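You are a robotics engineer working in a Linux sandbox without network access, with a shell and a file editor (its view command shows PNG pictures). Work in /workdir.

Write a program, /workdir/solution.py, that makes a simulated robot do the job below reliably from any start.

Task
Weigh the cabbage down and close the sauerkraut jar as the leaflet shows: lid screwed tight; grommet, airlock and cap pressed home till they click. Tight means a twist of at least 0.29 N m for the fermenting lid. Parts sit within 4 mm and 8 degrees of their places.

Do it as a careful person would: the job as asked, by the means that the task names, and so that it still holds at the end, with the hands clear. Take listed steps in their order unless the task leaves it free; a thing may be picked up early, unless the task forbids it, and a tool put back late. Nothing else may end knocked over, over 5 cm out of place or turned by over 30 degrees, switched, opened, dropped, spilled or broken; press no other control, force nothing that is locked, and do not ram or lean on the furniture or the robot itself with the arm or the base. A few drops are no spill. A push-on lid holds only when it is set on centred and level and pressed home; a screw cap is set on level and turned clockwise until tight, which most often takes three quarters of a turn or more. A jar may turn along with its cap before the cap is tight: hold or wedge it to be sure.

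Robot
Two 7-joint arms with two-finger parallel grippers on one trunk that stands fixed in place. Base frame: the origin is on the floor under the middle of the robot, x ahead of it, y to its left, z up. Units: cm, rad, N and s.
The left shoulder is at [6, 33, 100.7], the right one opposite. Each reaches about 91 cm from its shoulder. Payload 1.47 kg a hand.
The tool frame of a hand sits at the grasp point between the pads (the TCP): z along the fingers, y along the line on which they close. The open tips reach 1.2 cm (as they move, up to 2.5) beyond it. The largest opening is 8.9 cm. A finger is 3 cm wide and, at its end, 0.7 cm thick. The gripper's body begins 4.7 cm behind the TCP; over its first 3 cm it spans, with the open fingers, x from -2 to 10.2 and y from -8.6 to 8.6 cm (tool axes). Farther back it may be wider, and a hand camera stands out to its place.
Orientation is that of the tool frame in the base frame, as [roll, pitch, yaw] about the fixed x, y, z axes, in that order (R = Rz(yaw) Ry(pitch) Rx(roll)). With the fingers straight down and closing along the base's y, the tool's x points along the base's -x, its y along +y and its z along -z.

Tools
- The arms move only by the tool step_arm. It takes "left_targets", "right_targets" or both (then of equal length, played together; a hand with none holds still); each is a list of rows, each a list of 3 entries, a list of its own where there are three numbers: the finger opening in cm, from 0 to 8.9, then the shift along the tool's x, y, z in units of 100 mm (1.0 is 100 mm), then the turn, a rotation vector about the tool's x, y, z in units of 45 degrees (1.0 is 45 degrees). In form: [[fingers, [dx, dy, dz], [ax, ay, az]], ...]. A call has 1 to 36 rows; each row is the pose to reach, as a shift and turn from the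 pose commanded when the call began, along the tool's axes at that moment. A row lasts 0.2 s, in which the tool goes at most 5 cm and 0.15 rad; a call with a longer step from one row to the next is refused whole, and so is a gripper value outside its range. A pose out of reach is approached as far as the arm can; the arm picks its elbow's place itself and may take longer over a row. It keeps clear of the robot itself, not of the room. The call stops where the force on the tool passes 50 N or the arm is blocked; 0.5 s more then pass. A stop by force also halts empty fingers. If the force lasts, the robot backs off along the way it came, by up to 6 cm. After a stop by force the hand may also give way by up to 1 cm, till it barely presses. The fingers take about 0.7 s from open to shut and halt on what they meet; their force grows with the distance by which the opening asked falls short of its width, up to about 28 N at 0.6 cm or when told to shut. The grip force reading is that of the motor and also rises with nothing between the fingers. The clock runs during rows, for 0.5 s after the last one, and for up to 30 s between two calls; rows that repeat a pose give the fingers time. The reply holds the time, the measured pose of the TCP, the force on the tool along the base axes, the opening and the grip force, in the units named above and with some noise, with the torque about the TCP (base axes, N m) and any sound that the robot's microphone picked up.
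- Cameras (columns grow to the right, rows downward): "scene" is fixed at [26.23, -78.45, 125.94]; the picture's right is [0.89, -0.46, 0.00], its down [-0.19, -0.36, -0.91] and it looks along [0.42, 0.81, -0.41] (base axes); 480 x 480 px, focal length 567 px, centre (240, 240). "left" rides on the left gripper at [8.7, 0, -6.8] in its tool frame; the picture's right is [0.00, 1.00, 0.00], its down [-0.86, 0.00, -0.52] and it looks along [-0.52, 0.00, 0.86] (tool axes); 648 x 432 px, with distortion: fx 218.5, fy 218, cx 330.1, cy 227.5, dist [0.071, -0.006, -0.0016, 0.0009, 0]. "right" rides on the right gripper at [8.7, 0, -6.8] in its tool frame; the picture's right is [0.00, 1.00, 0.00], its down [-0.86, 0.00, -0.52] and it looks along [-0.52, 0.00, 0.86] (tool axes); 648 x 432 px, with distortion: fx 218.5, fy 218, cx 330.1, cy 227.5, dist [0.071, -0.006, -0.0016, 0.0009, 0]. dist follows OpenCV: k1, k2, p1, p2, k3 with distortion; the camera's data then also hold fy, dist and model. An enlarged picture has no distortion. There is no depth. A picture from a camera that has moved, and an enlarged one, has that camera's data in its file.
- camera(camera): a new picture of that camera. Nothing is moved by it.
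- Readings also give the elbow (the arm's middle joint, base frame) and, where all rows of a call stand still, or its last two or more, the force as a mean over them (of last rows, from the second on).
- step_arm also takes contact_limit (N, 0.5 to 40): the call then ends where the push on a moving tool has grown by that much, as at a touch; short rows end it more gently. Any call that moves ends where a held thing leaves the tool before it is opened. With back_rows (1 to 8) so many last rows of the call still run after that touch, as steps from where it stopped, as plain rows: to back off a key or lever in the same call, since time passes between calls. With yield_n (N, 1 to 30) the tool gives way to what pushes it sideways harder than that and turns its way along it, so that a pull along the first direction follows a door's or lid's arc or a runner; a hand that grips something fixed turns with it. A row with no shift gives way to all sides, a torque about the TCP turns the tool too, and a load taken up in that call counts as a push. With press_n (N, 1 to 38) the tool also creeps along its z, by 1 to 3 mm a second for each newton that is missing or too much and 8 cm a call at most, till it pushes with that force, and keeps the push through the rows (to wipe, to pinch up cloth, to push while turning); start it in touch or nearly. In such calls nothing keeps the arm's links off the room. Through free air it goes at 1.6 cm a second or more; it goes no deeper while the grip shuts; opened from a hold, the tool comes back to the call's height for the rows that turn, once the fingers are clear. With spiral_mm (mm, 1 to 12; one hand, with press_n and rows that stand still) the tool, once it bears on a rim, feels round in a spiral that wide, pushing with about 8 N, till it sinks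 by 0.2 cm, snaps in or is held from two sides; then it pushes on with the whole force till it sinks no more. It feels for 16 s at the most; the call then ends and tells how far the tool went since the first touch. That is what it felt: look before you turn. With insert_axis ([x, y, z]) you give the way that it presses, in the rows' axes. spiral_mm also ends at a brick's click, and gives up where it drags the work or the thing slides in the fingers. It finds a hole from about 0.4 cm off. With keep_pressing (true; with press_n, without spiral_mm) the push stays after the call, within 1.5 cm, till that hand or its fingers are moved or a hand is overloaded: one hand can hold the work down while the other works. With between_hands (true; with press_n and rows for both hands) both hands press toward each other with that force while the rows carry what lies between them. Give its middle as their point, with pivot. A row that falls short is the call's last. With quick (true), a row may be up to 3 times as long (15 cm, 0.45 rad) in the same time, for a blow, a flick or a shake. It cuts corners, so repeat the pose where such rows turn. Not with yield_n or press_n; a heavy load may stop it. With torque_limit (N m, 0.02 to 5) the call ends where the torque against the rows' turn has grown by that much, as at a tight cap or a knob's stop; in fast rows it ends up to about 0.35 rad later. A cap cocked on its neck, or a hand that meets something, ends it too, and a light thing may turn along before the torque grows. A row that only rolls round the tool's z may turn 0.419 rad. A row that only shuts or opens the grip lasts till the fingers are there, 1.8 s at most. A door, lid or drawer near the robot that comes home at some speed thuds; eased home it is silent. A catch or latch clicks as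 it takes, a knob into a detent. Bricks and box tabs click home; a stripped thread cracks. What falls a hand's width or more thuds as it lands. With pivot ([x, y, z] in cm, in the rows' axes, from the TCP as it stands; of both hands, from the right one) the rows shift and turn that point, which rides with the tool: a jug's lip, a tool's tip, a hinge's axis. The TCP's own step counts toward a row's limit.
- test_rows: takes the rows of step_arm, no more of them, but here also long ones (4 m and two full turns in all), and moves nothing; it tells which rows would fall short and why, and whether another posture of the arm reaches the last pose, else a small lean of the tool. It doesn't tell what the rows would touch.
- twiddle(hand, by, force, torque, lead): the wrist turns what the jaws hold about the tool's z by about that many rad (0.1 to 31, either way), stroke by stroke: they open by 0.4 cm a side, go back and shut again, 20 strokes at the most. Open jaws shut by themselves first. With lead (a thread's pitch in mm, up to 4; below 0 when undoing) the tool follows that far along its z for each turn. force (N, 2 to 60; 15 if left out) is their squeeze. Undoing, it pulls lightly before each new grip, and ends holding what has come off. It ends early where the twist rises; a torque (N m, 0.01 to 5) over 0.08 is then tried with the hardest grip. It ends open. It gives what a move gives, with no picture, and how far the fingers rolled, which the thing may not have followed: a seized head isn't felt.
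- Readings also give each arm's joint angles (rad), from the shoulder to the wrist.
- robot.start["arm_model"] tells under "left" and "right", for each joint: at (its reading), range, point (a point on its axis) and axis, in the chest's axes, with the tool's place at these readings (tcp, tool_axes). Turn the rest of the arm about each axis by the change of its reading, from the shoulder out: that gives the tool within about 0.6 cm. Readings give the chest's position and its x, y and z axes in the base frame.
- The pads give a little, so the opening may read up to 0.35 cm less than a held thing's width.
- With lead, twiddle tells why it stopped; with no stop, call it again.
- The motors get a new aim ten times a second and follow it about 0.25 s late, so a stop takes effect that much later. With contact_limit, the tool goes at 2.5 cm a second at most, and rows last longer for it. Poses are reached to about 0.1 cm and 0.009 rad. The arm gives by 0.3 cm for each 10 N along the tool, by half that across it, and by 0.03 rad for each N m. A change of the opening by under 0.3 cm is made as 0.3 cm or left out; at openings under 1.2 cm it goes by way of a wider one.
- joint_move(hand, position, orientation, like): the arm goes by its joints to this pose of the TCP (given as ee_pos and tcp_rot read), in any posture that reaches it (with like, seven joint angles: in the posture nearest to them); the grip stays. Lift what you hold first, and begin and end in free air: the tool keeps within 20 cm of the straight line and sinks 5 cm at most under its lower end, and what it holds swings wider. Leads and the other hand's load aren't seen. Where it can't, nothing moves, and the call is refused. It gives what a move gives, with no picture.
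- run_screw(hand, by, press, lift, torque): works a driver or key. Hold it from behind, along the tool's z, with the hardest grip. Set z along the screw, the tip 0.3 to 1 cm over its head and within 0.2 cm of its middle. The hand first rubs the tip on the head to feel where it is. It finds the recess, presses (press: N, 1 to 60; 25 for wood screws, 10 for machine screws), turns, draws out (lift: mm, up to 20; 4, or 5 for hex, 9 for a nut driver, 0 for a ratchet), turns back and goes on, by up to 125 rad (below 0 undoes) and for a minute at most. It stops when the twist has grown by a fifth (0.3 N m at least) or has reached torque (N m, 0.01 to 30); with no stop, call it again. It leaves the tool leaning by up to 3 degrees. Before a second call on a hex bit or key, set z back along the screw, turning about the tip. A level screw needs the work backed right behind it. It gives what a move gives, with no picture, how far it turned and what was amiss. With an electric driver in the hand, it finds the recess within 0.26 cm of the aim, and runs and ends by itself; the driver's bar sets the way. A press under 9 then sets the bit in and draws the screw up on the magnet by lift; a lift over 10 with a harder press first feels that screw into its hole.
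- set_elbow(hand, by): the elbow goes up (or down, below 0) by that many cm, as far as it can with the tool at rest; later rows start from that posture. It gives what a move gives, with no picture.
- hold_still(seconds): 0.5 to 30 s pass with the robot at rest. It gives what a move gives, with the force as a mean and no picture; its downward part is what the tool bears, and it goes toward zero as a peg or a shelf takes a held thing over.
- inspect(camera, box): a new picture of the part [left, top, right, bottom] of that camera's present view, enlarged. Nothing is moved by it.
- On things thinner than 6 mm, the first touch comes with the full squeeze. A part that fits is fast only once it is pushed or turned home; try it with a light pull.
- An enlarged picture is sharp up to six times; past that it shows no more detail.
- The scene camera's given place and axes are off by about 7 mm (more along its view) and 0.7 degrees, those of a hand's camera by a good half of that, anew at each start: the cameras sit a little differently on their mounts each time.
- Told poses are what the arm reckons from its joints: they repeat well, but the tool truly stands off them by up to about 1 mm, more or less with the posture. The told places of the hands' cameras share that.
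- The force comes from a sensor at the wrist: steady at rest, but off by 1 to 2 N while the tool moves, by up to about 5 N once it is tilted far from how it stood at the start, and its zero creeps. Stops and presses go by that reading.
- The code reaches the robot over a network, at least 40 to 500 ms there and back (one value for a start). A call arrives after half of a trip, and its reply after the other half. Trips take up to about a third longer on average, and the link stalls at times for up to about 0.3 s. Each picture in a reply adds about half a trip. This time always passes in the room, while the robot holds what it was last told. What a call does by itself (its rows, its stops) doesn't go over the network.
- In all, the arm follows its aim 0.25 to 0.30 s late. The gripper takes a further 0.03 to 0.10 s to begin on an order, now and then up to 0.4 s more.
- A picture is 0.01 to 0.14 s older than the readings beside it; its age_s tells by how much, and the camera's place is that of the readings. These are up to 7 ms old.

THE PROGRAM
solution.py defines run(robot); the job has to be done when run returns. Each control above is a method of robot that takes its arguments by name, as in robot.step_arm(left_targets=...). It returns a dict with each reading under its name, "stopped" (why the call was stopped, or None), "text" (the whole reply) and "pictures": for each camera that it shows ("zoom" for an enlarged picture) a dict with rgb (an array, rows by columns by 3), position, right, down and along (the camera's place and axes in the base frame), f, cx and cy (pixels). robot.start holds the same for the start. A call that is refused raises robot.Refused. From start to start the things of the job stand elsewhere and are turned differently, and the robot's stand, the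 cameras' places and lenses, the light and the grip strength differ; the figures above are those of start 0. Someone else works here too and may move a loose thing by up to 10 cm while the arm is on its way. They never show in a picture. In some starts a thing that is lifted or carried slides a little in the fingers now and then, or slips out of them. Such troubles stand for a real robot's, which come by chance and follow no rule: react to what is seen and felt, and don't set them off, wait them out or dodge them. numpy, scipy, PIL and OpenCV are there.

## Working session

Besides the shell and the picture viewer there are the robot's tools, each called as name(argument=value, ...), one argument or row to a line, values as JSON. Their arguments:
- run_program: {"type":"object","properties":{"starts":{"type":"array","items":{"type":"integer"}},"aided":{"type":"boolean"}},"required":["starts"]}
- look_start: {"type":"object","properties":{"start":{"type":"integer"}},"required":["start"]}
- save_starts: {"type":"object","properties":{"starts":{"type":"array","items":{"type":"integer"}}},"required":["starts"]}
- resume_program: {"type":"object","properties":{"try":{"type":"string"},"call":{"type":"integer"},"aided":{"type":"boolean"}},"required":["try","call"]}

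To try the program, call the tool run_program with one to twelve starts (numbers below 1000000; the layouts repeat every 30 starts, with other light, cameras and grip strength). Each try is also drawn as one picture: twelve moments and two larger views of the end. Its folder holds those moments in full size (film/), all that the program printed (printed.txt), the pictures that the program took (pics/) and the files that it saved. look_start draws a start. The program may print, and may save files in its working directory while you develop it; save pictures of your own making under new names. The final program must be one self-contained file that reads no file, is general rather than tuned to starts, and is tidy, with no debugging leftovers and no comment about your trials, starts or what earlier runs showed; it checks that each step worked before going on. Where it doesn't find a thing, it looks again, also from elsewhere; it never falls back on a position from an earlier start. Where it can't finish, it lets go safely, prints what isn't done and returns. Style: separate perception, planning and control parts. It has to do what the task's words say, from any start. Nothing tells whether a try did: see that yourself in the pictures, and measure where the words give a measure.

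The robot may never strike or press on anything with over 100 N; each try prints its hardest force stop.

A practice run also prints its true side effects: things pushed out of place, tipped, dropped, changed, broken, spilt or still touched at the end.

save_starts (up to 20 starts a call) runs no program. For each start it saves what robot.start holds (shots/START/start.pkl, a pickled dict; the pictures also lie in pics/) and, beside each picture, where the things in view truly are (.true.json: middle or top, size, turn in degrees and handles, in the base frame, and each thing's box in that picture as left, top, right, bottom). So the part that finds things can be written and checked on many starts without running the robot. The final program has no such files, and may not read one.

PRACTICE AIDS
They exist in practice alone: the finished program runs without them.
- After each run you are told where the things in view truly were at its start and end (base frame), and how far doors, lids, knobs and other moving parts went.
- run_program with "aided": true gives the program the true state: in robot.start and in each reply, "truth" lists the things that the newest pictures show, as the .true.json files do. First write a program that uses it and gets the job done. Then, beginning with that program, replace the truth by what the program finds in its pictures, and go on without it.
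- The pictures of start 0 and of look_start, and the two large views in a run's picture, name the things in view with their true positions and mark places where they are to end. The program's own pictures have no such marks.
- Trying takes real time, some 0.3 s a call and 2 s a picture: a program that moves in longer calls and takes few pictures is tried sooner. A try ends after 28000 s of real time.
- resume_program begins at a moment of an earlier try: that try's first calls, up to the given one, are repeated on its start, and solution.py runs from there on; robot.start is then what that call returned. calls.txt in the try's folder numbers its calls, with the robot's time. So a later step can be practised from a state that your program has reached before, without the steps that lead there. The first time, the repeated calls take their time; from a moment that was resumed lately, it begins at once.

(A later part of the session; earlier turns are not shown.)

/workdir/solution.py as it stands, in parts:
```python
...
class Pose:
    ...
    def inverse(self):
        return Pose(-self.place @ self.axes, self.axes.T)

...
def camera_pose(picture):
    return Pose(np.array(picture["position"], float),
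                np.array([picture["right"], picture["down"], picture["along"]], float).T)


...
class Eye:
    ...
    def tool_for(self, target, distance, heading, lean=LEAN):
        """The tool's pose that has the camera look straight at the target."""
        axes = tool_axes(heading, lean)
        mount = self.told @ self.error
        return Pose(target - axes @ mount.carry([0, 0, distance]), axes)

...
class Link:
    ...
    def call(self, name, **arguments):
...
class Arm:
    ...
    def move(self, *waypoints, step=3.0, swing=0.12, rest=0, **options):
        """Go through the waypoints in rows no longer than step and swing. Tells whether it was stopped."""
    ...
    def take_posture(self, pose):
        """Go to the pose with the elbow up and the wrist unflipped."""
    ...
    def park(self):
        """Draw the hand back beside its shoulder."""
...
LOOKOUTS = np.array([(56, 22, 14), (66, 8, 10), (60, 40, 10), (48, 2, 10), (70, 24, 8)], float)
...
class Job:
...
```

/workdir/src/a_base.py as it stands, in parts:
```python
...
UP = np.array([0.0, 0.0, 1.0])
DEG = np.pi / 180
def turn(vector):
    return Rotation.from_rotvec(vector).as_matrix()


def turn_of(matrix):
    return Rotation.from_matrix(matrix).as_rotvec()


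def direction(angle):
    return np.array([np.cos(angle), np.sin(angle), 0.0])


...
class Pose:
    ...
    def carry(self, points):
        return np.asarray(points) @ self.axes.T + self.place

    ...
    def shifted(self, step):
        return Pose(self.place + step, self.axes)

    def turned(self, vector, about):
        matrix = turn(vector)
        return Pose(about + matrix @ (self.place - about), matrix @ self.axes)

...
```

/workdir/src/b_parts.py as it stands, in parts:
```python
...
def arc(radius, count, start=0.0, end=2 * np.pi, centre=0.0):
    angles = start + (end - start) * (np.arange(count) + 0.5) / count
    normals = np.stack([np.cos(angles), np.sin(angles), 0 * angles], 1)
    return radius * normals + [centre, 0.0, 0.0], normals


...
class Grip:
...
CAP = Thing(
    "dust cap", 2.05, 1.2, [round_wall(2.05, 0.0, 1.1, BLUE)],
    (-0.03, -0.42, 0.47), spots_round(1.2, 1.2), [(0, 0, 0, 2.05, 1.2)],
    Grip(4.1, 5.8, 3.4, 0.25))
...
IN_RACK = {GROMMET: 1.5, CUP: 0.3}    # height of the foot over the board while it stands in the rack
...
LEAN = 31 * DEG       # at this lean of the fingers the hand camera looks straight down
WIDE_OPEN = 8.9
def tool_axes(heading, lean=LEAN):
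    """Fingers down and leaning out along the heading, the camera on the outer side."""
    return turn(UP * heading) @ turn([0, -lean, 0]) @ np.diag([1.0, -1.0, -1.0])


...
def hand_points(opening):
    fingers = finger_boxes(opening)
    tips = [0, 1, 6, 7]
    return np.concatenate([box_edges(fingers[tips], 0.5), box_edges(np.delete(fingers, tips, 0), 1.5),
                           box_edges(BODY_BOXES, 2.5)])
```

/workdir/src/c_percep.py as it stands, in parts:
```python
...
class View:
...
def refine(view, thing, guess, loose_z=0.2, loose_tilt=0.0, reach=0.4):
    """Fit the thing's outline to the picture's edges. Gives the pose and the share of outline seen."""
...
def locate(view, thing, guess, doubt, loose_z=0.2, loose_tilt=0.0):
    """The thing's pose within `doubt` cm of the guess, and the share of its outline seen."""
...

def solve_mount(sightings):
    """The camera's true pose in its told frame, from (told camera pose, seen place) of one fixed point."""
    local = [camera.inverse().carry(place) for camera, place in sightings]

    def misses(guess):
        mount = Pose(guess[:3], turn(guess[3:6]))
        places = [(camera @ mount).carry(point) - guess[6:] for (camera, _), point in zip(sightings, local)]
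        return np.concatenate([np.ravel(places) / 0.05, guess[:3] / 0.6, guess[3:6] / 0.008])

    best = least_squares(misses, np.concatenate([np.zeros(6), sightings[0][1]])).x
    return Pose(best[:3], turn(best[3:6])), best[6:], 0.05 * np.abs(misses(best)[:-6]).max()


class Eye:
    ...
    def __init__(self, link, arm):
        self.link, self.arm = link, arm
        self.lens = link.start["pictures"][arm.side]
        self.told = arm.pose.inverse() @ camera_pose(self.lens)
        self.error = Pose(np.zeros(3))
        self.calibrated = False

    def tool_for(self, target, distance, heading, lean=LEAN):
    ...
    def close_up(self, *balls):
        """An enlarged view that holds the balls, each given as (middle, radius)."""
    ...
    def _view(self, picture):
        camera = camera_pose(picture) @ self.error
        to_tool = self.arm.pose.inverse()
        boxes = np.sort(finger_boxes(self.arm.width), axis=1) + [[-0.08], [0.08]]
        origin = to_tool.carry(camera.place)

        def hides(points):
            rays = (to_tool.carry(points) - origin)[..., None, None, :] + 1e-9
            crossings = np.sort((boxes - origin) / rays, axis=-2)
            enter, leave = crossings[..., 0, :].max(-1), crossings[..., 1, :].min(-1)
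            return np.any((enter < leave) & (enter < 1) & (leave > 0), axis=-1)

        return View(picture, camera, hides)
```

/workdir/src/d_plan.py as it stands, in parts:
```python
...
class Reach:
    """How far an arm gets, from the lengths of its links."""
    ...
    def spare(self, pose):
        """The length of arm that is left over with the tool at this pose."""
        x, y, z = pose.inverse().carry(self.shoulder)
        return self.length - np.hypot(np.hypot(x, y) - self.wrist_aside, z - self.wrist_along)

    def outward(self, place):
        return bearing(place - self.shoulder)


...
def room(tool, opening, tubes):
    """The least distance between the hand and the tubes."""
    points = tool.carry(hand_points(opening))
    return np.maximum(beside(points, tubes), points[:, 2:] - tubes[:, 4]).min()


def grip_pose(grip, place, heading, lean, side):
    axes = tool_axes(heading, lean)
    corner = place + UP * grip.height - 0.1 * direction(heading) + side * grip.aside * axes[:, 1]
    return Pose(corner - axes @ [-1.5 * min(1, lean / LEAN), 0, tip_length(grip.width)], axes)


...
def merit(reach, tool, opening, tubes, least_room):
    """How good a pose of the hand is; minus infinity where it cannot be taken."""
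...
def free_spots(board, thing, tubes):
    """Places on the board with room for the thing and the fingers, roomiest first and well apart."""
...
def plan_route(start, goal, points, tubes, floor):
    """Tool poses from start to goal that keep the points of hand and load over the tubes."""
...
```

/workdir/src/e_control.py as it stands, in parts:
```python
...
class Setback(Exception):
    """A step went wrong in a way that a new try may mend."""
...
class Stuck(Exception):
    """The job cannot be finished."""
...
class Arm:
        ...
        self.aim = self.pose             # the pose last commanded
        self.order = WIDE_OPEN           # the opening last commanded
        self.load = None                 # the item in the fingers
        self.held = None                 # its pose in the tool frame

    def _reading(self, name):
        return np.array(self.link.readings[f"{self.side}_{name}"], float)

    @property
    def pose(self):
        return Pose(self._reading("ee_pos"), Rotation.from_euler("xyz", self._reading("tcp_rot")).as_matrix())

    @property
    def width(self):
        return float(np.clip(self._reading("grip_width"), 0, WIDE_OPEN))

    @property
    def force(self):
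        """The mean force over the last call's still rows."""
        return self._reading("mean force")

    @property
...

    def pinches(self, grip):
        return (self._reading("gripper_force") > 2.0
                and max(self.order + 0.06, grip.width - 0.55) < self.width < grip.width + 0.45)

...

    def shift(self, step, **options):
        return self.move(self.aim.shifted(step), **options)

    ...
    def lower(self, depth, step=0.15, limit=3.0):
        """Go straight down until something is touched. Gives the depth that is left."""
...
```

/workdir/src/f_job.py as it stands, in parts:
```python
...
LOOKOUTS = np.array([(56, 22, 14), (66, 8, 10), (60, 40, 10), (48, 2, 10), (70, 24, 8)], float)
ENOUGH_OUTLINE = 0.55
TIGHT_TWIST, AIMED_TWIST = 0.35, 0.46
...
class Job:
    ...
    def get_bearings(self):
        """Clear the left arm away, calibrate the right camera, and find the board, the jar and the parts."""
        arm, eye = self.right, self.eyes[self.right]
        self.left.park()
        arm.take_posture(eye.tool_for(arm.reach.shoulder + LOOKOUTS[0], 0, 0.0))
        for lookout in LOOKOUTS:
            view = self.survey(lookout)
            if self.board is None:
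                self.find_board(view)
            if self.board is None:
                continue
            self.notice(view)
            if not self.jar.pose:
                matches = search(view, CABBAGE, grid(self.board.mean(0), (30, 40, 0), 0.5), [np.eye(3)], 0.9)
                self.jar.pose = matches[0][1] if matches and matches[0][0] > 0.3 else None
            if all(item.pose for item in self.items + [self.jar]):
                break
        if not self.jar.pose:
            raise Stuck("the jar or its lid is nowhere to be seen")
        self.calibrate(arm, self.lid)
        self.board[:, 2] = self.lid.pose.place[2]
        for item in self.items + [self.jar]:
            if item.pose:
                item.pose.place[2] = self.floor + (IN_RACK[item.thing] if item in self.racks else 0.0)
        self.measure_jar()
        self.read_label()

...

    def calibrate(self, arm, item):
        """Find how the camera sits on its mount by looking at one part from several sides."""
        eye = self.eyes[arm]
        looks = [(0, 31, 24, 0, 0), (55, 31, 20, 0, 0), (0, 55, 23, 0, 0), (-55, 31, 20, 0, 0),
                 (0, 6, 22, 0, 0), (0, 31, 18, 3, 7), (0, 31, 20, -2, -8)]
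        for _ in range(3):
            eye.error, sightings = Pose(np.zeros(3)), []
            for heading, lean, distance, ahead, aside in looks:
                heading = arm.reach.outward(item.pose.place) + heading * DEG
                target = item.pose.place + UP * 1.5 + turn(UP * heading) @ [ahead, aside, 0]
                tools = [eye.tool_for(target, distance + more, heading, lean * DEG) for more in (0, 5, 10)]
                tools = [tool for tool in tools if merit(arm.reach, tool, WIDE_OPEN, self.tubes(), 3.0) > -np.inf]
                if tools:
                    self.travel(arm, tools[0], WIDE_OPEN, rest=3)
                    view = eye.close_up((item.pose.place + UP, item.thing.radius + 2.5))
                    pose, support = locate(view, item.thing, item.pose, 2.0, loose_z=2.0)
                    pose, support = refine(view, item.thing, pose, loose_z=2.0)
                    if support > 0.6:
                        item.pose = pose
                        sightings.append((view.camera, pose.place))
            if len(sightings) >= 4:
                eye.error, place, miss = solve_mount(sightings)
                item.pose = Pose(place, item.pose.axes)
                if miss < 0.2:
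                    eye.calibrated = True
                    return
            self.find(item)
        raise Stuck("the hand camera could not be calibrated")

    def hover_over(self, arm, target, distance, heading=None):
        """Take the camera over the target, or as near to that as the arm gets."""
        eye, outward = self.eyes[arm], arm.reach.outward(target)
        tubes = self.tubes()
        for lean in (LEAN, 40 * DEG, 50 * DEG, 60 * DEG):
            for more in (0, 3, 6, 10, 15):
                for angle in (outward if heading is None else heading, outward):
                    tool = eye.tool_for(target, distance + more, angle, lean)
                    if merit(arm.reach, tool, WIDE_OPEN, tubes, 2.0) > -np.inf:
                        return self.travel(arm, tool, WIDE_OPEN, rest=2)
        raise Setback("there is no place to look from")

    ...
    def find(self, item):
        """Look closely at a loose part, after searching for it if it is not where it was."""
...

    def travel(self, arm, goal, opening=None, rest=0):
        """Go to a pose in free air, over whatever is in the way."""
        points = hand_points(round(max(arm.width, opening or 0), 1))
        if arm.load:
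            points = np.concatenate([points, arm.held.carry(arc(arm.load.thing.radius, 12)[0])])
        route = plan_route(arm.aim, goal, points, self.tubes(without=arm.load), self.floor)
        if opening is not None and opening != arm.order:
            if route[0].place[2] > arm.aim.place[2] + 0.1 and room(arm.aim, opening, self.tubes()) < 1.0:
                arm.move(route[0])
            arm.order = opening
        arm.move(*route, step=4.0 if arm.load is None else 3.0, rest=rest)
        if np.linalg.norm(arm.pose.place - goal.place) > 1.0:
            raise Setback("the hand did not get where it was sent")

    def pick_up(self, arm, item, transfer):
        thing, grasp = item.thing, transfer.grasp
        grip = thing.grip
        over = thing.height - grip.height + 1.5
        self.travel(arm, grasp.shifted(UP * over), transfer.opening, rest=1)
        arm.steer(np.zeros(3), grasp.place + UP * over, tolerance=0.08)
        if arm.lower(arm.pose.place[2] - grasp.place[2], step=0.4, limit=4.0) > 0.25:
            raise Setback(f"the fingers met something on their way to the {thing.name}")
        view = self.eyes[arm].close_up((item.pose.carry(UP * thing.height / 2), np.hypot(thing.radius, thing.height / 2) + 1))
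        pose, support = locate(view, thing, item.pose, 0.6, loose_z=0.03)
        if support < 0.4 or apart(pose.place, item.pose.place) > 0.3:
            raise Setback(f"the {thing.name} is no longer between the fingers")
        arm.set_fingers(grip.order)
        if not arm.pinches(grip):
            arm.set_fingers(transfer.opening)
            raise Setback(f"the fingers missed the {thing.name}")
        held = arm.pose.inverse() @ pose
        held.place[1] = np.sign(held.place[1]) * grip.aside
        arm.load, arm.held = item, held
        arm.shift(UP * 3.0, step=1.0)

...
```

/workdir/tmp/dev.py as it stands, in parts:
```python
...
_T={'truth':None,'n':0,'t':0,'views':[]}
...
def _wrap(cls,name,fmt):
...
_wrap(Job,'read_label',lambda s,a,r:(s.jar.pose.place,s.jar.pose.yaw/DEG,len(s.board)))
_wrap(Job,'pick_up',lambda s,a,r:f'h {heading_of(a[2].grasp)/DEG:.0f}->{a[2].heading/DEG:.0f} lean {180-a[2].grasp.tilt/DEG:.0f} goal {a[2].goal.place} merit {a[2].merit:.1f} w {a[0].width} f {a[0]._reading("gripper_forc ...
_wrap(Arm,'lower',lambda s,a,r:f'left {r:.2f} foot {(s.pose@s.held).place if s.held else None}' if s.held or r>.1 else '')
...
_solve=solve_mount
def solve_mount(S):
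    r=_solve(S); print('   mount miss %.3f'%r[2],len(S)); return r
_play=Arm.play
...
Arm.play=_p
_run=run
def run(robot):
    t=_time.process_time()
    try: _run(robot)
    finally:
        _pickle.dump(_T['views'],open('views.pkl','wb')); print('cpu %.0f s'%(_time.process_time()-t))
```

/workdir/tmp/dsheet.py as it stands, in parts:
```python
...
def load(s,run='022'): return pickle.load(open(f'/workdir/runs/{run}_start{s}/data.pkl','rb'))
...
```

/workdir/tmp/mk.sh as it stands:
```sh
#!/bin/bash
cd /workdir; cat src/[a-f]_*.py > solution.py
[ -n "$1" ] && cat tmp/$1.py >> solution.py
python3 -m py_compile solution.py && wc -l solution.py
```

```bash
cd /workdir; cat > tmp/ik.py <<'EOF'
import pickle,numpy as np,sys
sys.path.insert(0,'/workdir')
exec(''.join(open(f'/workdir/src/{f}.py').read() for f in ('a_base','b_parts','c_percep','d_plan')))
np.set_printoptions(precision=2,suppress=True,linewidth=170)
s=pickle.load(open('/workdir/shots/2/start.pkl','rb'))
m=s['arm_model']['right']; at=np.array(m['at']); P=np.array(m['point'])+[0,0,100.7]; A=np.array(m['axis']); A/=np.linalg.norm(A,axis=1)[:,None]
T0=Pose(np.array(m['tcp'])+[0,0,100.7],np.array(m['tool_axes']).T)
def fk(q):
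    T=T0
    for k in range(6,-1,-1): T=T.turned(A[k]*(q[k]-at[k]),P[k])
    return T
def ik(T,q0,q3=0):
    def r(q):
        F=fk(q); return np.r_[F.place-T.place,30*turn_of(F.axes@T.axes.T),30*(q[2]-q3)]
    x=least_squares(r,q0); return x.x,np.abs(x.fun).max()
R=Reach(s,'right')
def bend(pose):
    z=pose.axes[:,2]; p=pose.place+R.wrist_along*z; o=p-R.shoulder; o-=(o@z)*z; o/=np.linalg.norm(o)
    w=p-R.wrist_aside*o-R.shoulder; d=np.linalg.norm(w); L1,L2=29.77,35.12
    dip=np.arccos(np.clip((d*d+L2*L2-L1*L1)/(2*d*L2),-1,1))+0.2225
    f=turn(dip*np.cross(UP,w)/np.hypot(*w[:2]))@w/d
    return np.arcsin(f@o)
if __name__=='__main__':
  for name,pl in dict(jar=(81.5,-9,90),lid=(62.5,-19.8,78),lidh=(58.5,-20,86),bell=(60,-29,78),bellh=(56,-29,84),wt=(73,12.4,78),near=(52,-25,78),look=(58,-11,104)).items():
    pl=np.array(pl,float)
    for lean in (12,22,31,42,55):
        out=[]
        for dh in (0,30,60,90):
            T=Pose(pl,tool_axes(R.outward(pl)+dh*DEG,lean*DEG))
            if R.spare(T)<0: out.append('      --           '); continue
            q,e=ik(T,[R.outward(pl),.4,0,1.7,-dh*DEG*.5,0.8,-3.14*0+np.pi*0+0.0])
            out.append(f'q5 {q[4]:5.2f} q6 {q[5]:5.2f} b {bend(T):5.2f}'+('!' if e>.05 else ' '))
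        print(f'{name:5s} {lean}',' | '.join(out))
EOF
python3 tmp/ik.py
```

```text
jar   12       --            |       --            |       --            |       --           
jar   22 q5 -0.00 q6  0.93 b  0.93  |       --            |       --            |       --           
jar   31 q5 -0.00 q6  0.57 b  0.57  | q5  0.41 q6  0.79 b  0.76  |       --            |       --           
jar   42 q5 -0.00 q6  0.21 b  0.21  | q5  0.76 q6  0.56 b  0.48  |       --            |       --           
jar   55 q5  0.00 q6 -0.18 b -0.18  | q5 -2.23 q6 -0.75 b  0.26! | q5  1.02 q6  1.15 b  1.03  |       --           
lid   12 q5 -0.00 q6  0.42 b  0.42  | q5  0.23 q6  0.49 b  0.48  | q5  0.32 q6  0.64 b  0.61  | q5  0.29 q6  0.81 b  0.79 
lid   22 q5 -0.00 q6  0.12 b  0.12  | q5  0.66 q6  0.31 b  0.24  | q5  0.64 q6  0.60 b  0.51  | q5  0.50 q6  0.90 b  0.81 
lid   31 q5  0.00 q6 -0.15 b -0.15  | q5 -2.32 q6 -0.50 b  0.05  | q5  0.92 q6  0.64 b  0.44  | q5  0.65 q6  1.00 b  0.85 
lid   42 q5  0.00 q6 -0.49 b -0.49  | q5 -1.45 q6 -0.53 b -0.11  | q5 -2.18 q6 -0.94 b  0.41  | q5 -2.43 q6 -1.47 b  0.90!
lid   55 q5  0.00 q6 -0.88 b -0.88  | q5 -1.04 q6 -0.82 b -0.11  | q5 -1.92 q6 -1.05 b  0.45  | q5 -2.24 q6 -1.53 b  0.94!
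lidh  12 q5 -0.00 q6  0.56 b  0.56  | q5  0.19 q6  0.61 b  0.60  | q5  0.27 q6  0.75 b  0.73  | q5  0.26 q6  0.92 b  0.89 
lidh  22 q5 -0.00 q6  0.27 b  0.27  | q5  0.50 q6  0.42 b  0.37  | q5  0.55 q6  0.71 b  0.61  | q5  0.46 q6  0.99 b  0.89 
lidh  31 q5 -0.00 q6  0.00 b  0.00  | q5  0.95 q6  0.33 b  0.18  | q5  0.81 q6  0.72 b  0.53  | q5  0.61 q6  1.08 b  0.90 
lidh  42 q5  0.00 q6 -0.35 b -0.34  | q5 -1.74 q6 -0.55 b -0.02  | q5  1.08 q6  0.80 b  0.47  | q5  0.76 q6  1.21 b  0.90 
lidh  55 q5  0.00 q6 -0.77 b -0.77  | q5 -1.18 q6 -0.78 b -0.13  | q5 -1.94 q6 -1.07 b  0.45  | q5 -2.26 q6 -1.67 b  0.89 
bell  12 q5 -0.00 q6  0.36 b  0.36  | q5  0.26 q6  0.42 b  0.41  | q5  0.35 q6  0.57 b  0.54  | q5  0.31 q6  0.74 b  0.71 
bell  22 q5 -0.00 q6  0.06 b  0.06  | q5  0.77 q6  0.27 b  0.18  | q5  0.70 q6  0.55 b  0.44  | q5  0.53 q6  0.83 b  0.74 
bell  31 q5  0.00 q6 -0.22 b -0.22  | q5 -2.12 q6 -0.45 b -0.01  | q5  0.98 q6  0.61 b  0.38  | q5  0.68 q6  0.95 b  0.78 
bell  42 q5  0.00 q6 -0.57 b -0.57  | q5 -1.27 q6 -0.57 b -0.16  | q5 -2.11 q6 -0.88 b  0.36  | q5 -2.44 q6 -1.41 b  0.82 
bell  55 q5  0.00 q6 -0.98 b -0.98  | q5 -0.98 q6 -0.88 b -0.13  | q5 -1.87 q6 -1.02 b  0.40  | q5 -2.26 q6 -1.59 b  0.87!
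bellh 12 q5 -0.00 q6  0.46 b  0.46  | q5  0.22 q6  0.52 b  0.51  | q5  0.31 q6  0.66 b  0.63  | q5  0.29 q6  0.82 b  0.79 
bellh 22 q5 -0.00 q6  0.17 b  0.17  | q5  0.60 q6  0.35 b  0.28  | q5  0.62 q6  0.63 b  0.52  | q5  0.49 q6  0.90 b  0.80 
bellh 31 q5 -0.06 q6 -0.10 b -0.10  | q5  1.13 q6  0.29 b  0.09  | q5  0.89 q6  0.67 b  0.45  | q5  0.64 q6  1.00 b  0.81 
bellh 42 q5  0.00 q6 -0.46 b -0.46  | q5 -1.49 q6 -0.57 b -0.10  | q5  1.15 q6  0.77 b  0.40  | q5  0.78 q6  1.15 b  0.83 
bellh 55 q5  0.00 q6 -0.91 b -0.91  | q5 -1.09 q6 -0.86 b -0.16  | q5 -1.89 q6 -1.04 b  0.40  | q5 -2.28 q6 -1.46 b  0.83 
wt    12       --            |       --            |       --            |       --           
wt    22 q5 -0.00 q6  0.85 b  0.86  |       --            |       --            |       --           
wt    31 q5 -0.00 q6  0.44 b  0.44  | q5  0.46 q6  0.69 b  0.66  |       --            |       --           
wt    42 q5 -0.00 q6  0.08 b  0.08  | q5  0.88 q6  0.49 b  0.39  |       --            |       --           
wt    55 q5  0.00 q6 -0.28 b -0.28  | q5 -1.99 q6 -0.61 b  0.25! |       --            |       --           
near  12 q5 -0.00 q6  0.25 b  0.25  | q5  0.34 q6  0.32 b  0.30  | q5  0.42 q6  0.47 b  0.43  | q5  0.36 q6  0.63 b  0.60 
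near  22 q5 -0.01 q6 -0.05 b -0.05  | q5 -2.50 q6 -0.44 b  0.07  | q5  0.81 q6  0.48 b  0.34  | q5  0.58 q6  0.74 b  0.63 
near  31 q5  0.00 q6 -0.35 b -0.35  | q5 -1.65 q6 -0.41 b -0.11  | q5 -2.26 q6 -0.72 b  0.29  | q5 -2.54 q6 -1.04 b  0.67 
near  42 q5  0.00 q6 -0.73 b -0.73  | q5 -1.08 q6 -0.66 b -0.25  | q5 -1.99 q6 -0.82 b  0.28  | q5 -2.40 q6 -1.17 b  0.72 
near  55 q5  0.00 q6 -1.17 b -1.17  | q5 -0.93 q6 -0.99 b -0.15  | q5 -1.80 q6 -1.00 b  0.33  | q5 -2.27 q6 -1.34 b  0.77 
look  12 q5 -0.00 q6  1.07 b  1.07  | q5  0.12 q6  1.12 b  1.11  | q5  0.20 q6  1.24 b  1.21  | q5  0.21 q6  1.41 b  1.35 
look  22 q5 -0.00 q6  0.80 b  0.80  | q5  0.27 q6  0.90 b  0.87  | q5  0.39 q6  1.15 b  1.06  | q5  0.38 q6  1.44 b  1.26 
look  31 q5 -0.00 q6  0.55 b  0.55  | q5  0.46 q6  0.73 b  0.67  | q5  0.58 q6  1.10 b  0.93  | q5  0.53 q6  1.49 b  1.18 
look  42 q5 -0.00 q6  0.23 b  0.23  | q5  0.79 q6  0.57 b  0.43  | q5  0.81 q6  1.08 b  0.79  | q5  0.70 q6  1.56 b  1.08 
look  55 q5 -0.08 q6 -0.17 b -0.17  | q5  1.30 q6  0.51 b  0.18  | q5  1.08 q6  1.13 b  0.67  | q5  0.88 q6  1.66 b  0.97 
```

```bash
cd /workdir; cat src/[a-f]_*.py > solution.py; cat >> solution.py <<'EOF'
np.set_printoptions(precision=3,suppress=True,linewidth=170)
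def run(robot):
    job=Job(robot); arm=job.right; eye=job.eyes[arm]; L=job.link
    print('start',eye.told.place,turn_of(eye.told.axes))
    job.left.park()
    arm.take_posture(eye.tool_for(arm.reach.shoulder + LOOKOUTS[0], 0, 0.0))
    for pl,h,lean in [((62.5,-19.8,100),0,31),((62.5,-19.8,98),60,10),((62.5,-19.8,98),-60,10),((81.5,-9,105),0,31),((60,-29,95),0,31),((62.5,12,95),0,31)]:
        pl=np.array(pl); T=eye.tool_for(pl,0,arm.reach.outward(pl)+h*DEG,lean*DEG)
        arm.move(T,step=4,rest=2)
        print(pl,h,lean,L.readings['right_joint angles'])
        for k in range(3):
            d=arm.pose.place-T.place; a=turn_of(arm.pose.axes@T.axes.T)
            pic=L.call('inspect',camera='right',box=[270,180,378,252])['pictures']['zoom'] if k in(0,2) else None
            c=arm.pose.inverse()@camera_pose(pic) if pic else None
            print('   ',d,a,(c.place,turn_of(c.axes@eye.told.axes.T)) if c else '')
            L.call('hold_still',seconds=1.0)
EOF
```

```text
(no output)
```

run_program(
  starts=[2],
  aided=true,
)

```text
start 2: the program ran to its end; ended at 58 s after 38 calls; force stops 0; side effects: none; picture: runs/025_start2/film.png
truly, at the start (base frame, cm): press disc middle [62.5, 3.5, 76.7], turned -90.0 degrees; half weight middle [62.5, 12.4, 76.5], turned -90.0 degrees; half weight middle [73.0, 12.4, 76.5], turned -90.0 degrees; sealing ring middle [62.5, -7.6, 75.4], turned -90.0 degrees; float bell middle [60.0, -29.0, 76.5], turned -90.0 degrees; fermenting lid middle [62.5, -19.8, 76.6], turned -90.0 degrees; rubber grommet middle [74.0, -25.0, 77.4], turned -90.0 degrees; airlock cup middle [74.0, -30.8, 78.9], turned -90.0 degrees; dust cap middle [66.5, -31.2, 75.6], turned -90.0 degrees
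truly, at the end (base frame, cm): press disc middle [62.5, 3.5, 76.7], turned -90.0 degrees; half weight middle [62.5, 12.4, 76.5], turned -90.0 degrees; half weight middle [73.0, 12.4, 76.5], turned -90.0 degrees; sealing ring middle [62.5, -7.6, 75.4], turned -90.0 degrees; float bell middle [60.0, -29.0, 76.5], turned -90.0 degrees; fermenting lid middle [62.5, -19.8, 76.6], turned -90.0 degrees; rubber grommet middle [74.0, -25.0, 77.4], turned -90.0 degrees; airlock cup middle [74.0, -30.8, 78.9], turned -90.0 degrees; dust cap middle [66.5, -31.2, 75.6], turned -90.0 degrees; slate slab middle [73.5, -9.0, 75.7], turned -90.0 degrees; sauerkraut jar middle [81.5, -9.0, 81.3], turned -90.0 degrees; orange t-shirt middle [76.1, 34.3, 77.2], its own corners (two of the hem, then the upper outer ends) [[76.6, 26.4, 74.1], [75.7, 33.6, 74.1], [85.9, 39.2, 74.1], [68.4, 28.8, 74.1]], the middle of its top edge [78.3, 42.6, 74.5], 21% lying open; airlock leaflet middle [104.0, 1.4, 87.3], turned -92.0 degrees
start [ 8.556 -0.09  -6.907] [-0.426 -0.425  1.528]
[ 62.5 -19.8 100. ] 0 31 [-0.152, 0.098, 0.361, 2.389, -0.157, 0.126, 0.117]
    [-0.113 -0.074  0.067] [-0.002  0.005 -0.   ] (array([ 8.781,  0.088, -6.834]), array([0.   , 0.001, 0.   ]))
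    [-0.113 -0.074  0.077] [-0.002  0.005 -0.   ] 
    [-0.113 -0.074  0.077] [-0.002  0.005 -0.   ] (array([ 8.781,  0.088, -6.834]), array([0.   , 0.001, 0.001]))
[ 62.5 -19.8  98. ] 60 10 [-0.51, 0.344, 0.621, 1.906, -0.042, 0.892, -1.171]
    [-0.071 -0.068  0.038] [ 0.002  0.003 -0.002] (array([ 8.625,  0.132, -6.897]), array([-0.001,  0.   ,  0.   ]))
    [-0.081 -0.068  0.048] [ 0.002  0.003 -0.002] 
    [-0.081 -0.068  0.048] [ 0.002  0.003 -0.002] (array([ 8.623,  0.132, -6.887]), array([-0.001,  0.   ,  0.001]))
[ 62.5 -19.8  98. ] -60 10 [0.112, 0.297, 0.311, 1.901, -0.316, 0.925, 1.415]
    [-0.023 -0.061  0.048] [ 0.002  0.004 -0.003] (array([ 8.816, -0.016, -6.86 ]), array([ 0.   , -0.001,  0.   ]))
    [-0.033 -0.071  0.048] [ 0.002  0.004 -0.002] 
    [-0.033 -0.071  0.048] [ 0.002  0.004 -0.002] (array([ 8.816, -0.023, -6.86 ]), array([ 0.   , -0.001,  0.001]))
[ 81.5  -9.  105. ] 0 31 [-0.052, 0.731, 0.504, 1.349, -0.524, 0.632, 0.293]
    [-0.008 -0.041 -0.043] [-0.002  0.005 -0.004] (array([ 8.782,  0.105, -6.822]), array([-0.   , -0.001,  0.001]))
    [-0.018 -0.021 -0.063] [-0.002  0.007 -0.006] 
    [-0.018 -0.021 -0.063] [-0.002  0.007 -0.006] (array([ 8.765,  0.106, -6.841]), array([ 0.001,  0.001, -0.   ]))
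[ 60 -29  95] 0 31 [-0.288, 0.136, 0.244, 2.512, -0.658, -0.047, 0.538]
    [-0.15  -0.022  0.097] [-0.003  0.003 -0.003] (array([ 8.831,  0.123, -6.829]), array([0.   , 0.   , 0.001]))
    [-0.12  -0.032  0.127] [-0.003  0.003 -0.003] 
    [-0.12  -0.032  0.127] [-0.003  0.003 -0.003] (array([ 8.804,  0.111, -6.822]), array([0.   , 0.   , 0.001]))
[62.5 12.  95. ] 0 31 [0.236, 0.653, 0.452, 1.775, -0.738, 0.29, 0.524]
    [-0.061 -0.088 -0.093] [ 0.001  0.007 -0.003] (array([ 8.713,  0.143, -6.875]), array([-0.001,  0.001,  0.001]))
    [-0.041 -0.108 -0.103] [ 0.001  0.005 -0.003] 
    [-0.051 -0.108 -0.103] [ 0.001  0.005 -0.003] (array([ 8.736,  0.128, -6.864]), array([ 0.   , -0.001,  0.001]))
```

```bash
cd /workdir; python3 - <<'EOF'
import re
def sub(f,a,b):
    s=open(f).read(); assert s.count(a)==1,(f,a,s.count(a)); open(f,'w').write(s.replace(a,b))
sub('src/c_percep.py','''def solve_mount(sightings):
    """The camera's true pose in its told frame, from (told camera pose, seen place) of one fixed point."""''','''def solve_mount(sightings, height, doubt):
    """The camera's true pose in its told frame, from (told camera pose, seen place) of one fixed point.

    That point's height is known within `doubt`. Also gives its place and the worst miss."""''')
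sub('src/c_percep.py','''guess[:3] / 0.6, guess[3:6] / 0.008])''','''guess[:3] / 0.6, guess[3:6] / 0.008,
                               (guess[8:] - height) / doubt])''')
sub('src/c_percep.py','''np.abs(misses(best)[:-6]).max()''','''np.abs(misses(best)[:-7]).max()''')
sub('src/c_percep.py','''        self.calibrated = False
''','')
sub('src/c_percep.py','''        camera = camera_pose(picture) @ self.error
''','''        camera = Pose(self.arm.pose.carry(self.told.place), camera_pose(picture).axes) @ self.error
''')
s=open('src/f_job.py').read()
a=s.index('    def calibrate(self'); b=s.index('    def hover_over')
s=s[:a]+'''    def sight(self, arm, item):
        """Where a part seems to be from several sides, as (camera pose, place)."""
        eye, sightings = self.eyes[arm], []
        for heading, lean, distance, ahead, aside in CALIBRATION_LOOKS:
            heading = arm.reach.outward(item.pose.place) + heading * DEG
            target = item.pose.place + UP * 1.5 + turn(UP * heading) @ [ahead, aside, 0]
            tools = [eye.tool_for(target, distance + farther, heading, (lean + more) * DEG)
                     for more in (0, 10, 20) for farther in (0, 5, 10)]
            tool = next((tool for tool in tools if merit(arm.reach, tool, WIDE_OPEN, self.tubes(), 3.0) > -np.inf), None)
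            if tool:
                self.travel(arm, tool, WIDE_OPEN, rest=3)
                view = eye.close_up((item.pose.place + UP, item.thing.radius + 2.5))
                pose, support = locate(view, item.thing, item.pose, 2.0, loose_z=2.0)
                pose, support = refine(view, item.thing, pose, loose_z=2.0)
                if support > 0.6:
                    item.pose = pose
                    sightings.append((view.camera, pose.place))
        return sightings

    def feel_board(self, arm):
        """The board's height, by a light touch at a free spot; None if that is not near the height seen."""
        tubes, probe = self.tubes(), Grip(2.0, 2.0, 2.0, 0.0)
        tools = [grip_pose(probe, spot, arm.reach.outward(spot), LEAN, 1) for spot in free_spots(self.board, CAP, tubes)]
        tool = max(tools, key=lambda pose: merit(arm.reach, pose, probe.opening, tubes, 1.0))
        self.travel(arm, tool.shifted(UP * 0.8), probe.opening, rest=2)
        arm.lower(1.5, step=0.1, limit=2.0)
        height = arm.pose.carry(hand_points(round(arm.width, 1)))[:, 2].min()
        arm.shift(3 * UP)
        return height if abs(height - self.floor) < 0.6 else None

    def calibrate(self, arm, item):
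        """Find how the camera sits on its mount, and the board's height."""
        eye = self.eyes[arm]
        for _ in range(4):
            eye.error = Pose(np.zeros(3))
            sightings = self.sight(arm, item)
            if len(sightings) >= 4:
                error, place, miss = solve_mount(sightings, self.floor, 3.0)
                if miss < 0.2:
                    self.set_floor(place[2])
                    height = self.feel_board(arm)
                    if height is not None:
                        eye.error, place, _ = solve_mount(sightings, height, 0.02)
                        item.pose = Pose(place, item.pose.axes)
                        return self.set_floor(height)
            self.find(item)
        raise Stuck("the hand camera could not be calibrated")

    def set_floor(self, height):
        self.board[:, 2] = height
        for item in self.items + [self.jar]:
            if item.pose:
                item.pose.place[2] = height + (IN_RACK[item.thing] if item in self.racks else 0.0)

'''+s[b:]
open('src/f_job.py','w').write(s)
sub('src/f_job.py','''        self.board[:, 2] = self.lid.pose.place[2]
        for item in self.items + [self.jar]:
            if item.pose:
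                item.pose.place[2] = self.floor + (IN_RACK[item.thing] if item in self.racks else 0.0)
''','')
sub('src/f_job.py','''ENOUGH_OUTLINE = 0.55''','''# Heading and lean in degrees; the camera's distance, and how far ahead and aside of the part it looks.
CALIBRATION_LOOKS = [(0, 31, 25, 0, 0), (0, 10, 22, 2, 6), (60, 10, 22, 0, 0), (0, 10, 20, -2, -6),
                     (-60, 10, 22, 0, 0), (0, 22, 21, 0, 0)]
ENOUGH_OUTLINE = 0.55''')
s=open('src/f_job.py').read()
a=s.index('    def travel(self'); b=s.index('    def pick_up')
s=s[:a]+'''    def travel(self, arm, goal, opening=None, rest=0):
        """Go to a pose in free air, over whatever is in the way."""
        if arm.wound_up:
            self.unwind(arm)
        if not self.go(arm, goal, opening, rest):
            self.unwind(arm)
            if not self.go(arm, goal, opening, rest):
                raise Setback("the hand did not get where it was sent")

    def go(self, arm, goal, opening=None, rest=0):
        points = hand_points(round(max(arm.width, opening or 0), 1))
        if arm.load:
            points = np.concatenate([points, arm.held.carry(arc(arm.load.thing.radius, 12)[0])])
        route = plan_route(arm.aim, goal, points, self.tubes(without=arm.load), self.floor)
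        if opening is not None and opening != arm.order:
            if route[0].place[2] > arm.aim.place[2] + 0.1 and room(arm.aim, opening, self.tubes()) < 1.0:
                arm.move(route[0])
            arm.order = opening
        arm.move(*route, step=4.0 if arm.load is None else 3.0, rest=rest)
        return np.linalg.norm(arm.pose.place - goal.place) < 1.0

    def unwind(self, arm):
        """Take the arm back to its plain posture, high over the board."""
        outward = arm.reach.outward(arm.aim.place)
        lean = min(LEAN, np.pi - arm.aim.tilt)
        high = Pose(arm.reach.shoulder + 50 * direction(outward) + 8 * UP, tool_axes(outward, lean))
        self.go(arm, Pose(high.place, arm.aim.axes))
        arm.take_posture(high)

'''+s[b:]
open('src/f_job.py','w').write(s)
sub('src/e_control.py','''    def pinches(self''','''    @property
    def wound_up(self):
        """Whether forearm or upper arm have rolled so far that the arm's reach suffers."""
        return np.abs(self._reading("joint angles")[[2, 4]]).max() > 1.35

    def pinches(self''')
sub('tmp/dev.py','''def solve_mount(S):
    r=_solve(S); print('   mount miss %.3f'%r[2],len(S)); return r''','''def solve_mount(S,*a):
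    r=_solve(S,*a); print('   mount miss %.3f'%r[2],len(S),a,r[1]); return r
_wrap(Job,'unwind',lambda s,a,r:a[0]._reading('joint angles'))
_unw=Job.unwind
def _u(self,arm): print('   UNWIND from',arm._reading('joint angles')); return _unw(self,arm)
Job.unwind=_u''')
sub('tmp/dev.py','''f {a[0]._reading("gripper_force")}')''','''f {a[0]._reading("gripper_force")} q {a[0]._reading("joint angles")[[2,4,5]]}')''')
EOF
tmp/mk.sh dev
```

```text
1462 solution.py
```

run_program(
  starts=[2],
  aided=true,
)

```text
start 2: the program crashed; ended at 46 s after 17 calls; force stops 0; side effects: none; picture: runs/026_start2/film.png
truly, at the start (base frame, cm): press disc middle [62.5, 3.5, 76.7], turned -90.0 degrees; half weight middle [62.5, 12.4, 76.5], turned -90.0 degrees; half weight middle [73.0, 12.4, 76.5], turned -90.0 degrees; sealing ring middle [62.5, -7.6, 75.4], turned -90.0 degrees; float bell middle [60.0, -29.0, 76.5], turned -90.0 degrees; fermenting lid middle [62.5, -19.8, 76.6], turned -90.0 degrees; rubber grommet middle [74.0, -25.0, 77.4], turned -90.0 degrees; airlock cup middle [74.0, -30.8, 78.9], turned -90.0 degrees; dust cap middle [66.5, -31.2, 75.6], turned -90.0 degrees
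truly, at the end (base frame, cm): press disc middle [62.5, 3.5, 76.7], turned -90.0 degrees; half weight middle [62.5, 12.4, 76.5], turned -90.0 degrees; half weight middle [73.0, 12.4, 76.5], turned -90.0 degrees; sealing ring middle [62.5, -7.6, 75.4], turned -90.0 degrees; float bell middle [60.0, -29.0, 76.5], turned -90.0 degrees; fermenting lid middle [62.5, -19.8, 76.6], turned -90.0 degrees; rubber grommet middle [74.0, -25.0, 77.4], turned -90.0 degrees; airlock cup middle [74.0, -30.8, 78.9], turned -90.0 degrees; dust cap middle [66.5, -31.2, 75.6], turned -90.0 degrees; slate slab middle [73.5, -9.0, 75.7], turned -90.0 degrees; sauerkraut jar middle [81.5, -9.0, 81.3], turned -90.0 degrees; airlock leaflet middle [104.0, 1.4, 87.3], turned -92.0 degrees; orange t-shirt middle [76.1, 34.3, 77.2], its own corners (two of the hem, then the upper outer ends) [[76.6, 26.4, 74.1], [75.7, 33.6, 74.1], [85.9, 39.2, 74.1], [68.4, 28.8, 74.1]], the middle of its top edge [78.3, 42.6, 74.5], 21% lying open
   [6] sight       lid     [ 62.03 -19.8   74.77] s 0.85 d [-0.   -0.13 -0.25] tilt 0.0 err [-0.47  0.   -0.23] Ttilt 0
   [8] sight       lid     [ 61.98 -19.83  74.9 ] s 0.87 d [-0.05 -0.04  0.13] tilt 0.0 err [-0.52 -0.03 -0.1 ] Ttilt 0
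   [10] sight       lid     [ 62.2  -20.35  74.92] s 0.93 d [ 0.22 -0.52  0.01] tilt 0.0 err [-0.3  -0.55 -0.08] Ttilt 0
   [12] sight       lid     [ 61.93 -19.79  74.91] s 0.91 d [-0.26  0.56 -0.01] tilt 0.0 err [-0.57  0.01 -0.09] Ttilt 0
   [14] sight       lid     [ 62.26 -19.34  74.9 ] s 0.84 d [ 0.33  0.45 -0.01] tilt 0.0 err [-0.24  0.46 -0.1 ] Ttilt 0
   [16] sight       lid     [ 62.   -19.79  74.83] s 0.82 d [-0.26 -0.45 -0.06] tilt 0.0 err [-0.5   0.01 -0.17] Ttilt 0
   mount miss 0.036 6 (np.float64(75.02466835301955), 3.0) [ 62.52 -19.86  75.09]
cpu 10 s
Traceback (most recent call last):
  File "solution.py", line 1460, in run
    try: _run(robot)
         ~~~~^^^^^^^
  File "solution.py", line 1388, in run
    job.do()
    ~~~~~~^^
  File "solution.py", line 1365, in do
    self.get_bearings()
    ~~~~~~~~~~~~~~~~~^^
  File "solution.py", line 984, in get_bearings
    self.calibrate(arm, self.lid)
    ~~~~~~~~~~~~~~^^^^^^^^^^^^^^^
  File "solution.py", line 1431, in g
    r=f(self,*a,**k)
  File "solution.py", line 1038, in calibrate
    height = self.feel_board(arm)
  File "solution.py", line 1023, in feel_board
    arm.lower(1.5, step=0.1, limit=2.0)
    ~~~~~~~~~^^^^^^^^^^^^^^^^^^^^^^^^^^
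  File "solution.py", line 1431, in g
    r=f(self,*a,**k)
  File "solution.py", line 828, in lower
    if not self.shift(-UP * (self.pose.place[2] - goal), step=step, contact_limit=limit):
           ~~~~~~~~~~^^^^^^^^^^^^^^^^^^^^^^^^^^^^^^^^^^^^^^^^^^^^^^^^^^^^^^^^^^^^^^^^^^^
TypeError: Arm.shift() got multiple values for argument 'step'
```

```bash
cd /workdir; python3 - <<'EOF'
def sub(f,a,b):
    s=open(f).read(); assert s.count(a)==1,(f,a,s.count(a)); open(f,'w').write(s.replace(a,b))
sub('src/e_control.py','''    def shift(self, step, **options):
        return self.move(self.aim.shifted(step), **options)''','''    def shift(self, by, **options):
        return self.move(self.aim.shifted(by), **options)''')
sub('tmp/dev.py','''_run=run
''','''def _pp(p): return None if p is None else (p.place.copy(),p.axes.copy())
def _save(job,tag):
    its=job.items+[job.jar]
    _pickle.dump(dict(items=[(_pp(i.pose),{k:v for k,v in vars(i).items() if k not in('thing','pose')}) for i in its],board=job.board,racks={its.index(k):v for k,v in job.racks.items()},
        eyes=[(_pp(e.told),_pp(e.error),{k:v for k,v in e.lens.items()}) for e in job.eyes.values()],arms=[(_pp(a.aim),a.order,a.reach.__dict__) for a in (job.right,job.left)],tag=tag),open(f'ck_{_T["n"]}_{tag.replace(" ","_")}.pkl','wb'))
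def _load(job):
    d=_T['resume']; its=job.items+[job.jar]
    for i,(p,v) in zip(its,d['items']): i.pose=p and Pose(*p); vars(i).update(v)
    job.board=d['board']; job.racks={its[k]:v for k,v in d['racks'].items()}
    for e,(t,er,l) in zip(job.eyes.values(),d['eyes']): e.told,e.error,e.lens=Pose(*t),Pose(*er),l
    for a,(aim,o,r) in zip((job.right,job.left),d['arms']): a.aim,a.order=Pose(*aim),o; a.reach.__dict__.update(r)
_gb,_fit,_tl=Job.get_bearings,Job.fit,Job.tighten_lid
Job.get_bearings=lambda s:_load(s) if 'resume' in _T else _gb(s)
def _f(s,item):
    if item.fitted: return
    _save(s,item.thing.name); _fit(s,item)
def _t(s):
    if 'resume' in _T and _T['resume']['tag'] in('grommet','airlock cup','float bell','dust cap'): return
    _save(s,'tighten'); _tl(s)
Job.fit,Job.tighten_lid=_f,_t
_run=run
''')
sub('tmp/dev.py','''    t=_time.process_time()
''','''    t=_time.process_time()
    if robot.start['time_s']>0:
        _T['resume']=_pickle.load(open('/workdir/tmp/resume.pkl','rb'))
        robot.start['pictures']={s:e[2] for s,e in zip(('right','left'),_T['resume']['eyes'])}
''')
EOF
tmp/mk.sh dev
```

```text
1485 solution.py
```

run_program(
  starts=[2],
  aided=true,
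)

```text
start 2: the program ran to its end; ended at 601 s after 330 calls; force stops 0; side effects: none; picture: runs/027_start2/film.png
truly, at the start (base frame, cm): press disc middle [62.5, 3.5, 76.7], turned -90.0 degrees; half weight middle [62.5, 12.4, 76.5], turned -90.0 degrees; half weight middle [73.0, 12.4, 76.5], turned -90.0 degrees; sealing ring middle [62.5, -7.6, 75.4], turned -90.0 degrees; float bell middle [60.0, -29.0, 76.5], turned -90.0 degrees; fermenting lid middle [62.5, -19.8, 76.6], turned -90.0 degrees; rubber grommet middle [74.0, -25.0, 77.4], turned -90.0 degrees; airlock cup middle [74.0, -30.8, 78.9], turned -90.0 degrees; dust cap middle [66.5, -31.2, 75.6], turned -90.0 degrees
truly, at the end (base frame, cm): press disc middle [81.5, -8.9, 85.3], turned -103.0 degrees; half weight middle [81.9, -6.8, 85.4], turned 87.0 degrees; half weight middle [81.7, -11.2, 85.4], turned -92.0 degrees; sealing ring middle [81.6, -9.0, 87.3], turned -105.0 degrees; float bell middle [81.5, -9.0, 93.1], turned -70.0 degrees; fermenting lid middle [81.5, -9.0, 88.0], turned -179.0 degrees; rubber grommet middle [81.5, -9.0, 89.6], turned -48.0 degrees; airlock cup middle [81.5, -9.0, 92.2], turned -70.0 degrees; dust cap middle [81.5, -9.0, 95.5], turned -69.0 degrees; slate slab middle [73.5, -9.0, 75.7], turned -90.0 degrees; sauerkraut jar middle [81.5, -9.0, 81.3], turned -94.0 degrees
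ll 273
   [275] notice      at bell [ 60.03 -29.02  75.01] s 1.00 d [-0.08  0.04  0.02] tilt 0.0 err [ 0.03 -0.02  0.01] Ttilt 0
   [277] lower 
   [278] pick_up     at bell [ 60.08 -29.    75.01] s 0.96 d [0.04 0.02 0.  ] tilt 0.0 err [ 0.08 -0.    0.01] Ttilt 0
   [280] pick_up h 0->20 lean 31 goal [81.54 -9.01 91.53] merit 3.0 w 2.41 f 27.4 q [-0.17 -0.41 -0.08]
   [282] check_hold  at bell [ 78.18 -10.15  97.45] s 0.37 d [0.48 0.18 0.01] tilt 0.1 err [0.58 0.15 0.05] Ttilt 0
   [282] line_up     ock cup [81.52 -9.04 88.43] s 1.00 d [-0.02 -0.03  0.  ] tilt 0.0 err [ 0.02 -0.04 -0.12] Ttilt 0
   [285] lower left 0.00 foot [81.61 -9.03 93.68]
   [289] inspect_fit at bell [81.56 -9.   91.69] s 1.00 d [0.04 0.04 0.16] tilt 0.0 err [0.06 0.   0.09] Ttilt 0
== fit dust cap t 536.0 call 289
   [291] notice      ust cap [ 66.49 -31.22  75.02] s 1.00 d [-0.1   0.02  0.13] tilt 0.0 err [-0.01 -0.02  0.02] Ttilt 0
   [293] lower 
   [294] pick_up     ust cap [ 66.57 -31.22  75.  ] s 0.97 d [ 0.08 -0.01 -0.03] tilt 0.0 err [ 0.07 -0.02 -0.  ] Ttilt 0
   [296] pick_up h 0->20 lean 31 goal [81.52 -9.04 94.93] merit 5.2 w 4.09 f 27.4 q [-0.   -0.32 -0.03]
   [298] check_hold  ust cap [ 77.65 -10.25  97.36] s 0.97 d [-0.01  0.01 -0.08] tilt 0.3 err [ 0.05  0.05 -0.04] Ttilt 0
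   [298] line_up     ock cup [81.53 -9.   88.43] s 1.00 d [0.   0.04 0.  ] tilt 0.0 err [ 0.03 -0.   -0.12] Ttilt 0
      [304] ['stopped in row 6 (right hand): CONTACT'] z 98.98
   [306] lower left 1.38 foot [81.48 -8.98 95.72]
   [308] ease_in foot [81.49 -8.97 95.75]
The dust cap has caught on the rim; lining it up again.
   [311] check_hold  ust cap [ 77.62 -10.3   97.5 ] s 0.97 d [-0.02 -0.01 -0.  ] tilt 0.2 err [ 0.02 -0.   -0.1 ] Ttilt 0
   [311] line_up     ock cup [81.54 -9.03 88.43] s 1.00 d [ 0.01 -0.03  0.  ] tilt 0.0 err [ 0.04 -0.03 -0.12] Ttilt 0
      [317] ['stopped in row 12 (right hand): CONTACT'] z 98.2
   [319] lower left 0.59 foot [81.51 -9.02 94.95]
        push [-0.71  0.49  1.  ] z 98.21 lag 0.01
        push [0.26 0.83 4.77] z 98.19 lag 0.49
        push [ 1.56  0.65 18.77] z 98.17 lag 2.32
      [323] ['heard: snap', 'stopped in row 4 (right hand): the arm was blocked'] z 98.08
        push [ 1.57  1.15 28.36] z 98.08 lag 3.43
        push [ 1.57  1.15 28.36] z 98.08 lag 0.00
   [324] press_home True foot [81.53 -9.04 94.82]
   [328] inspect_fit ust cap [81.55 -9.04 94.9 ] s 1.00 d [ 0.02 -0.   -0.04] tilt 0.0 err [ 0.05 -0.04 -0.  ] Ttilt 0
The jar is closed.
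cpu 14 s
```

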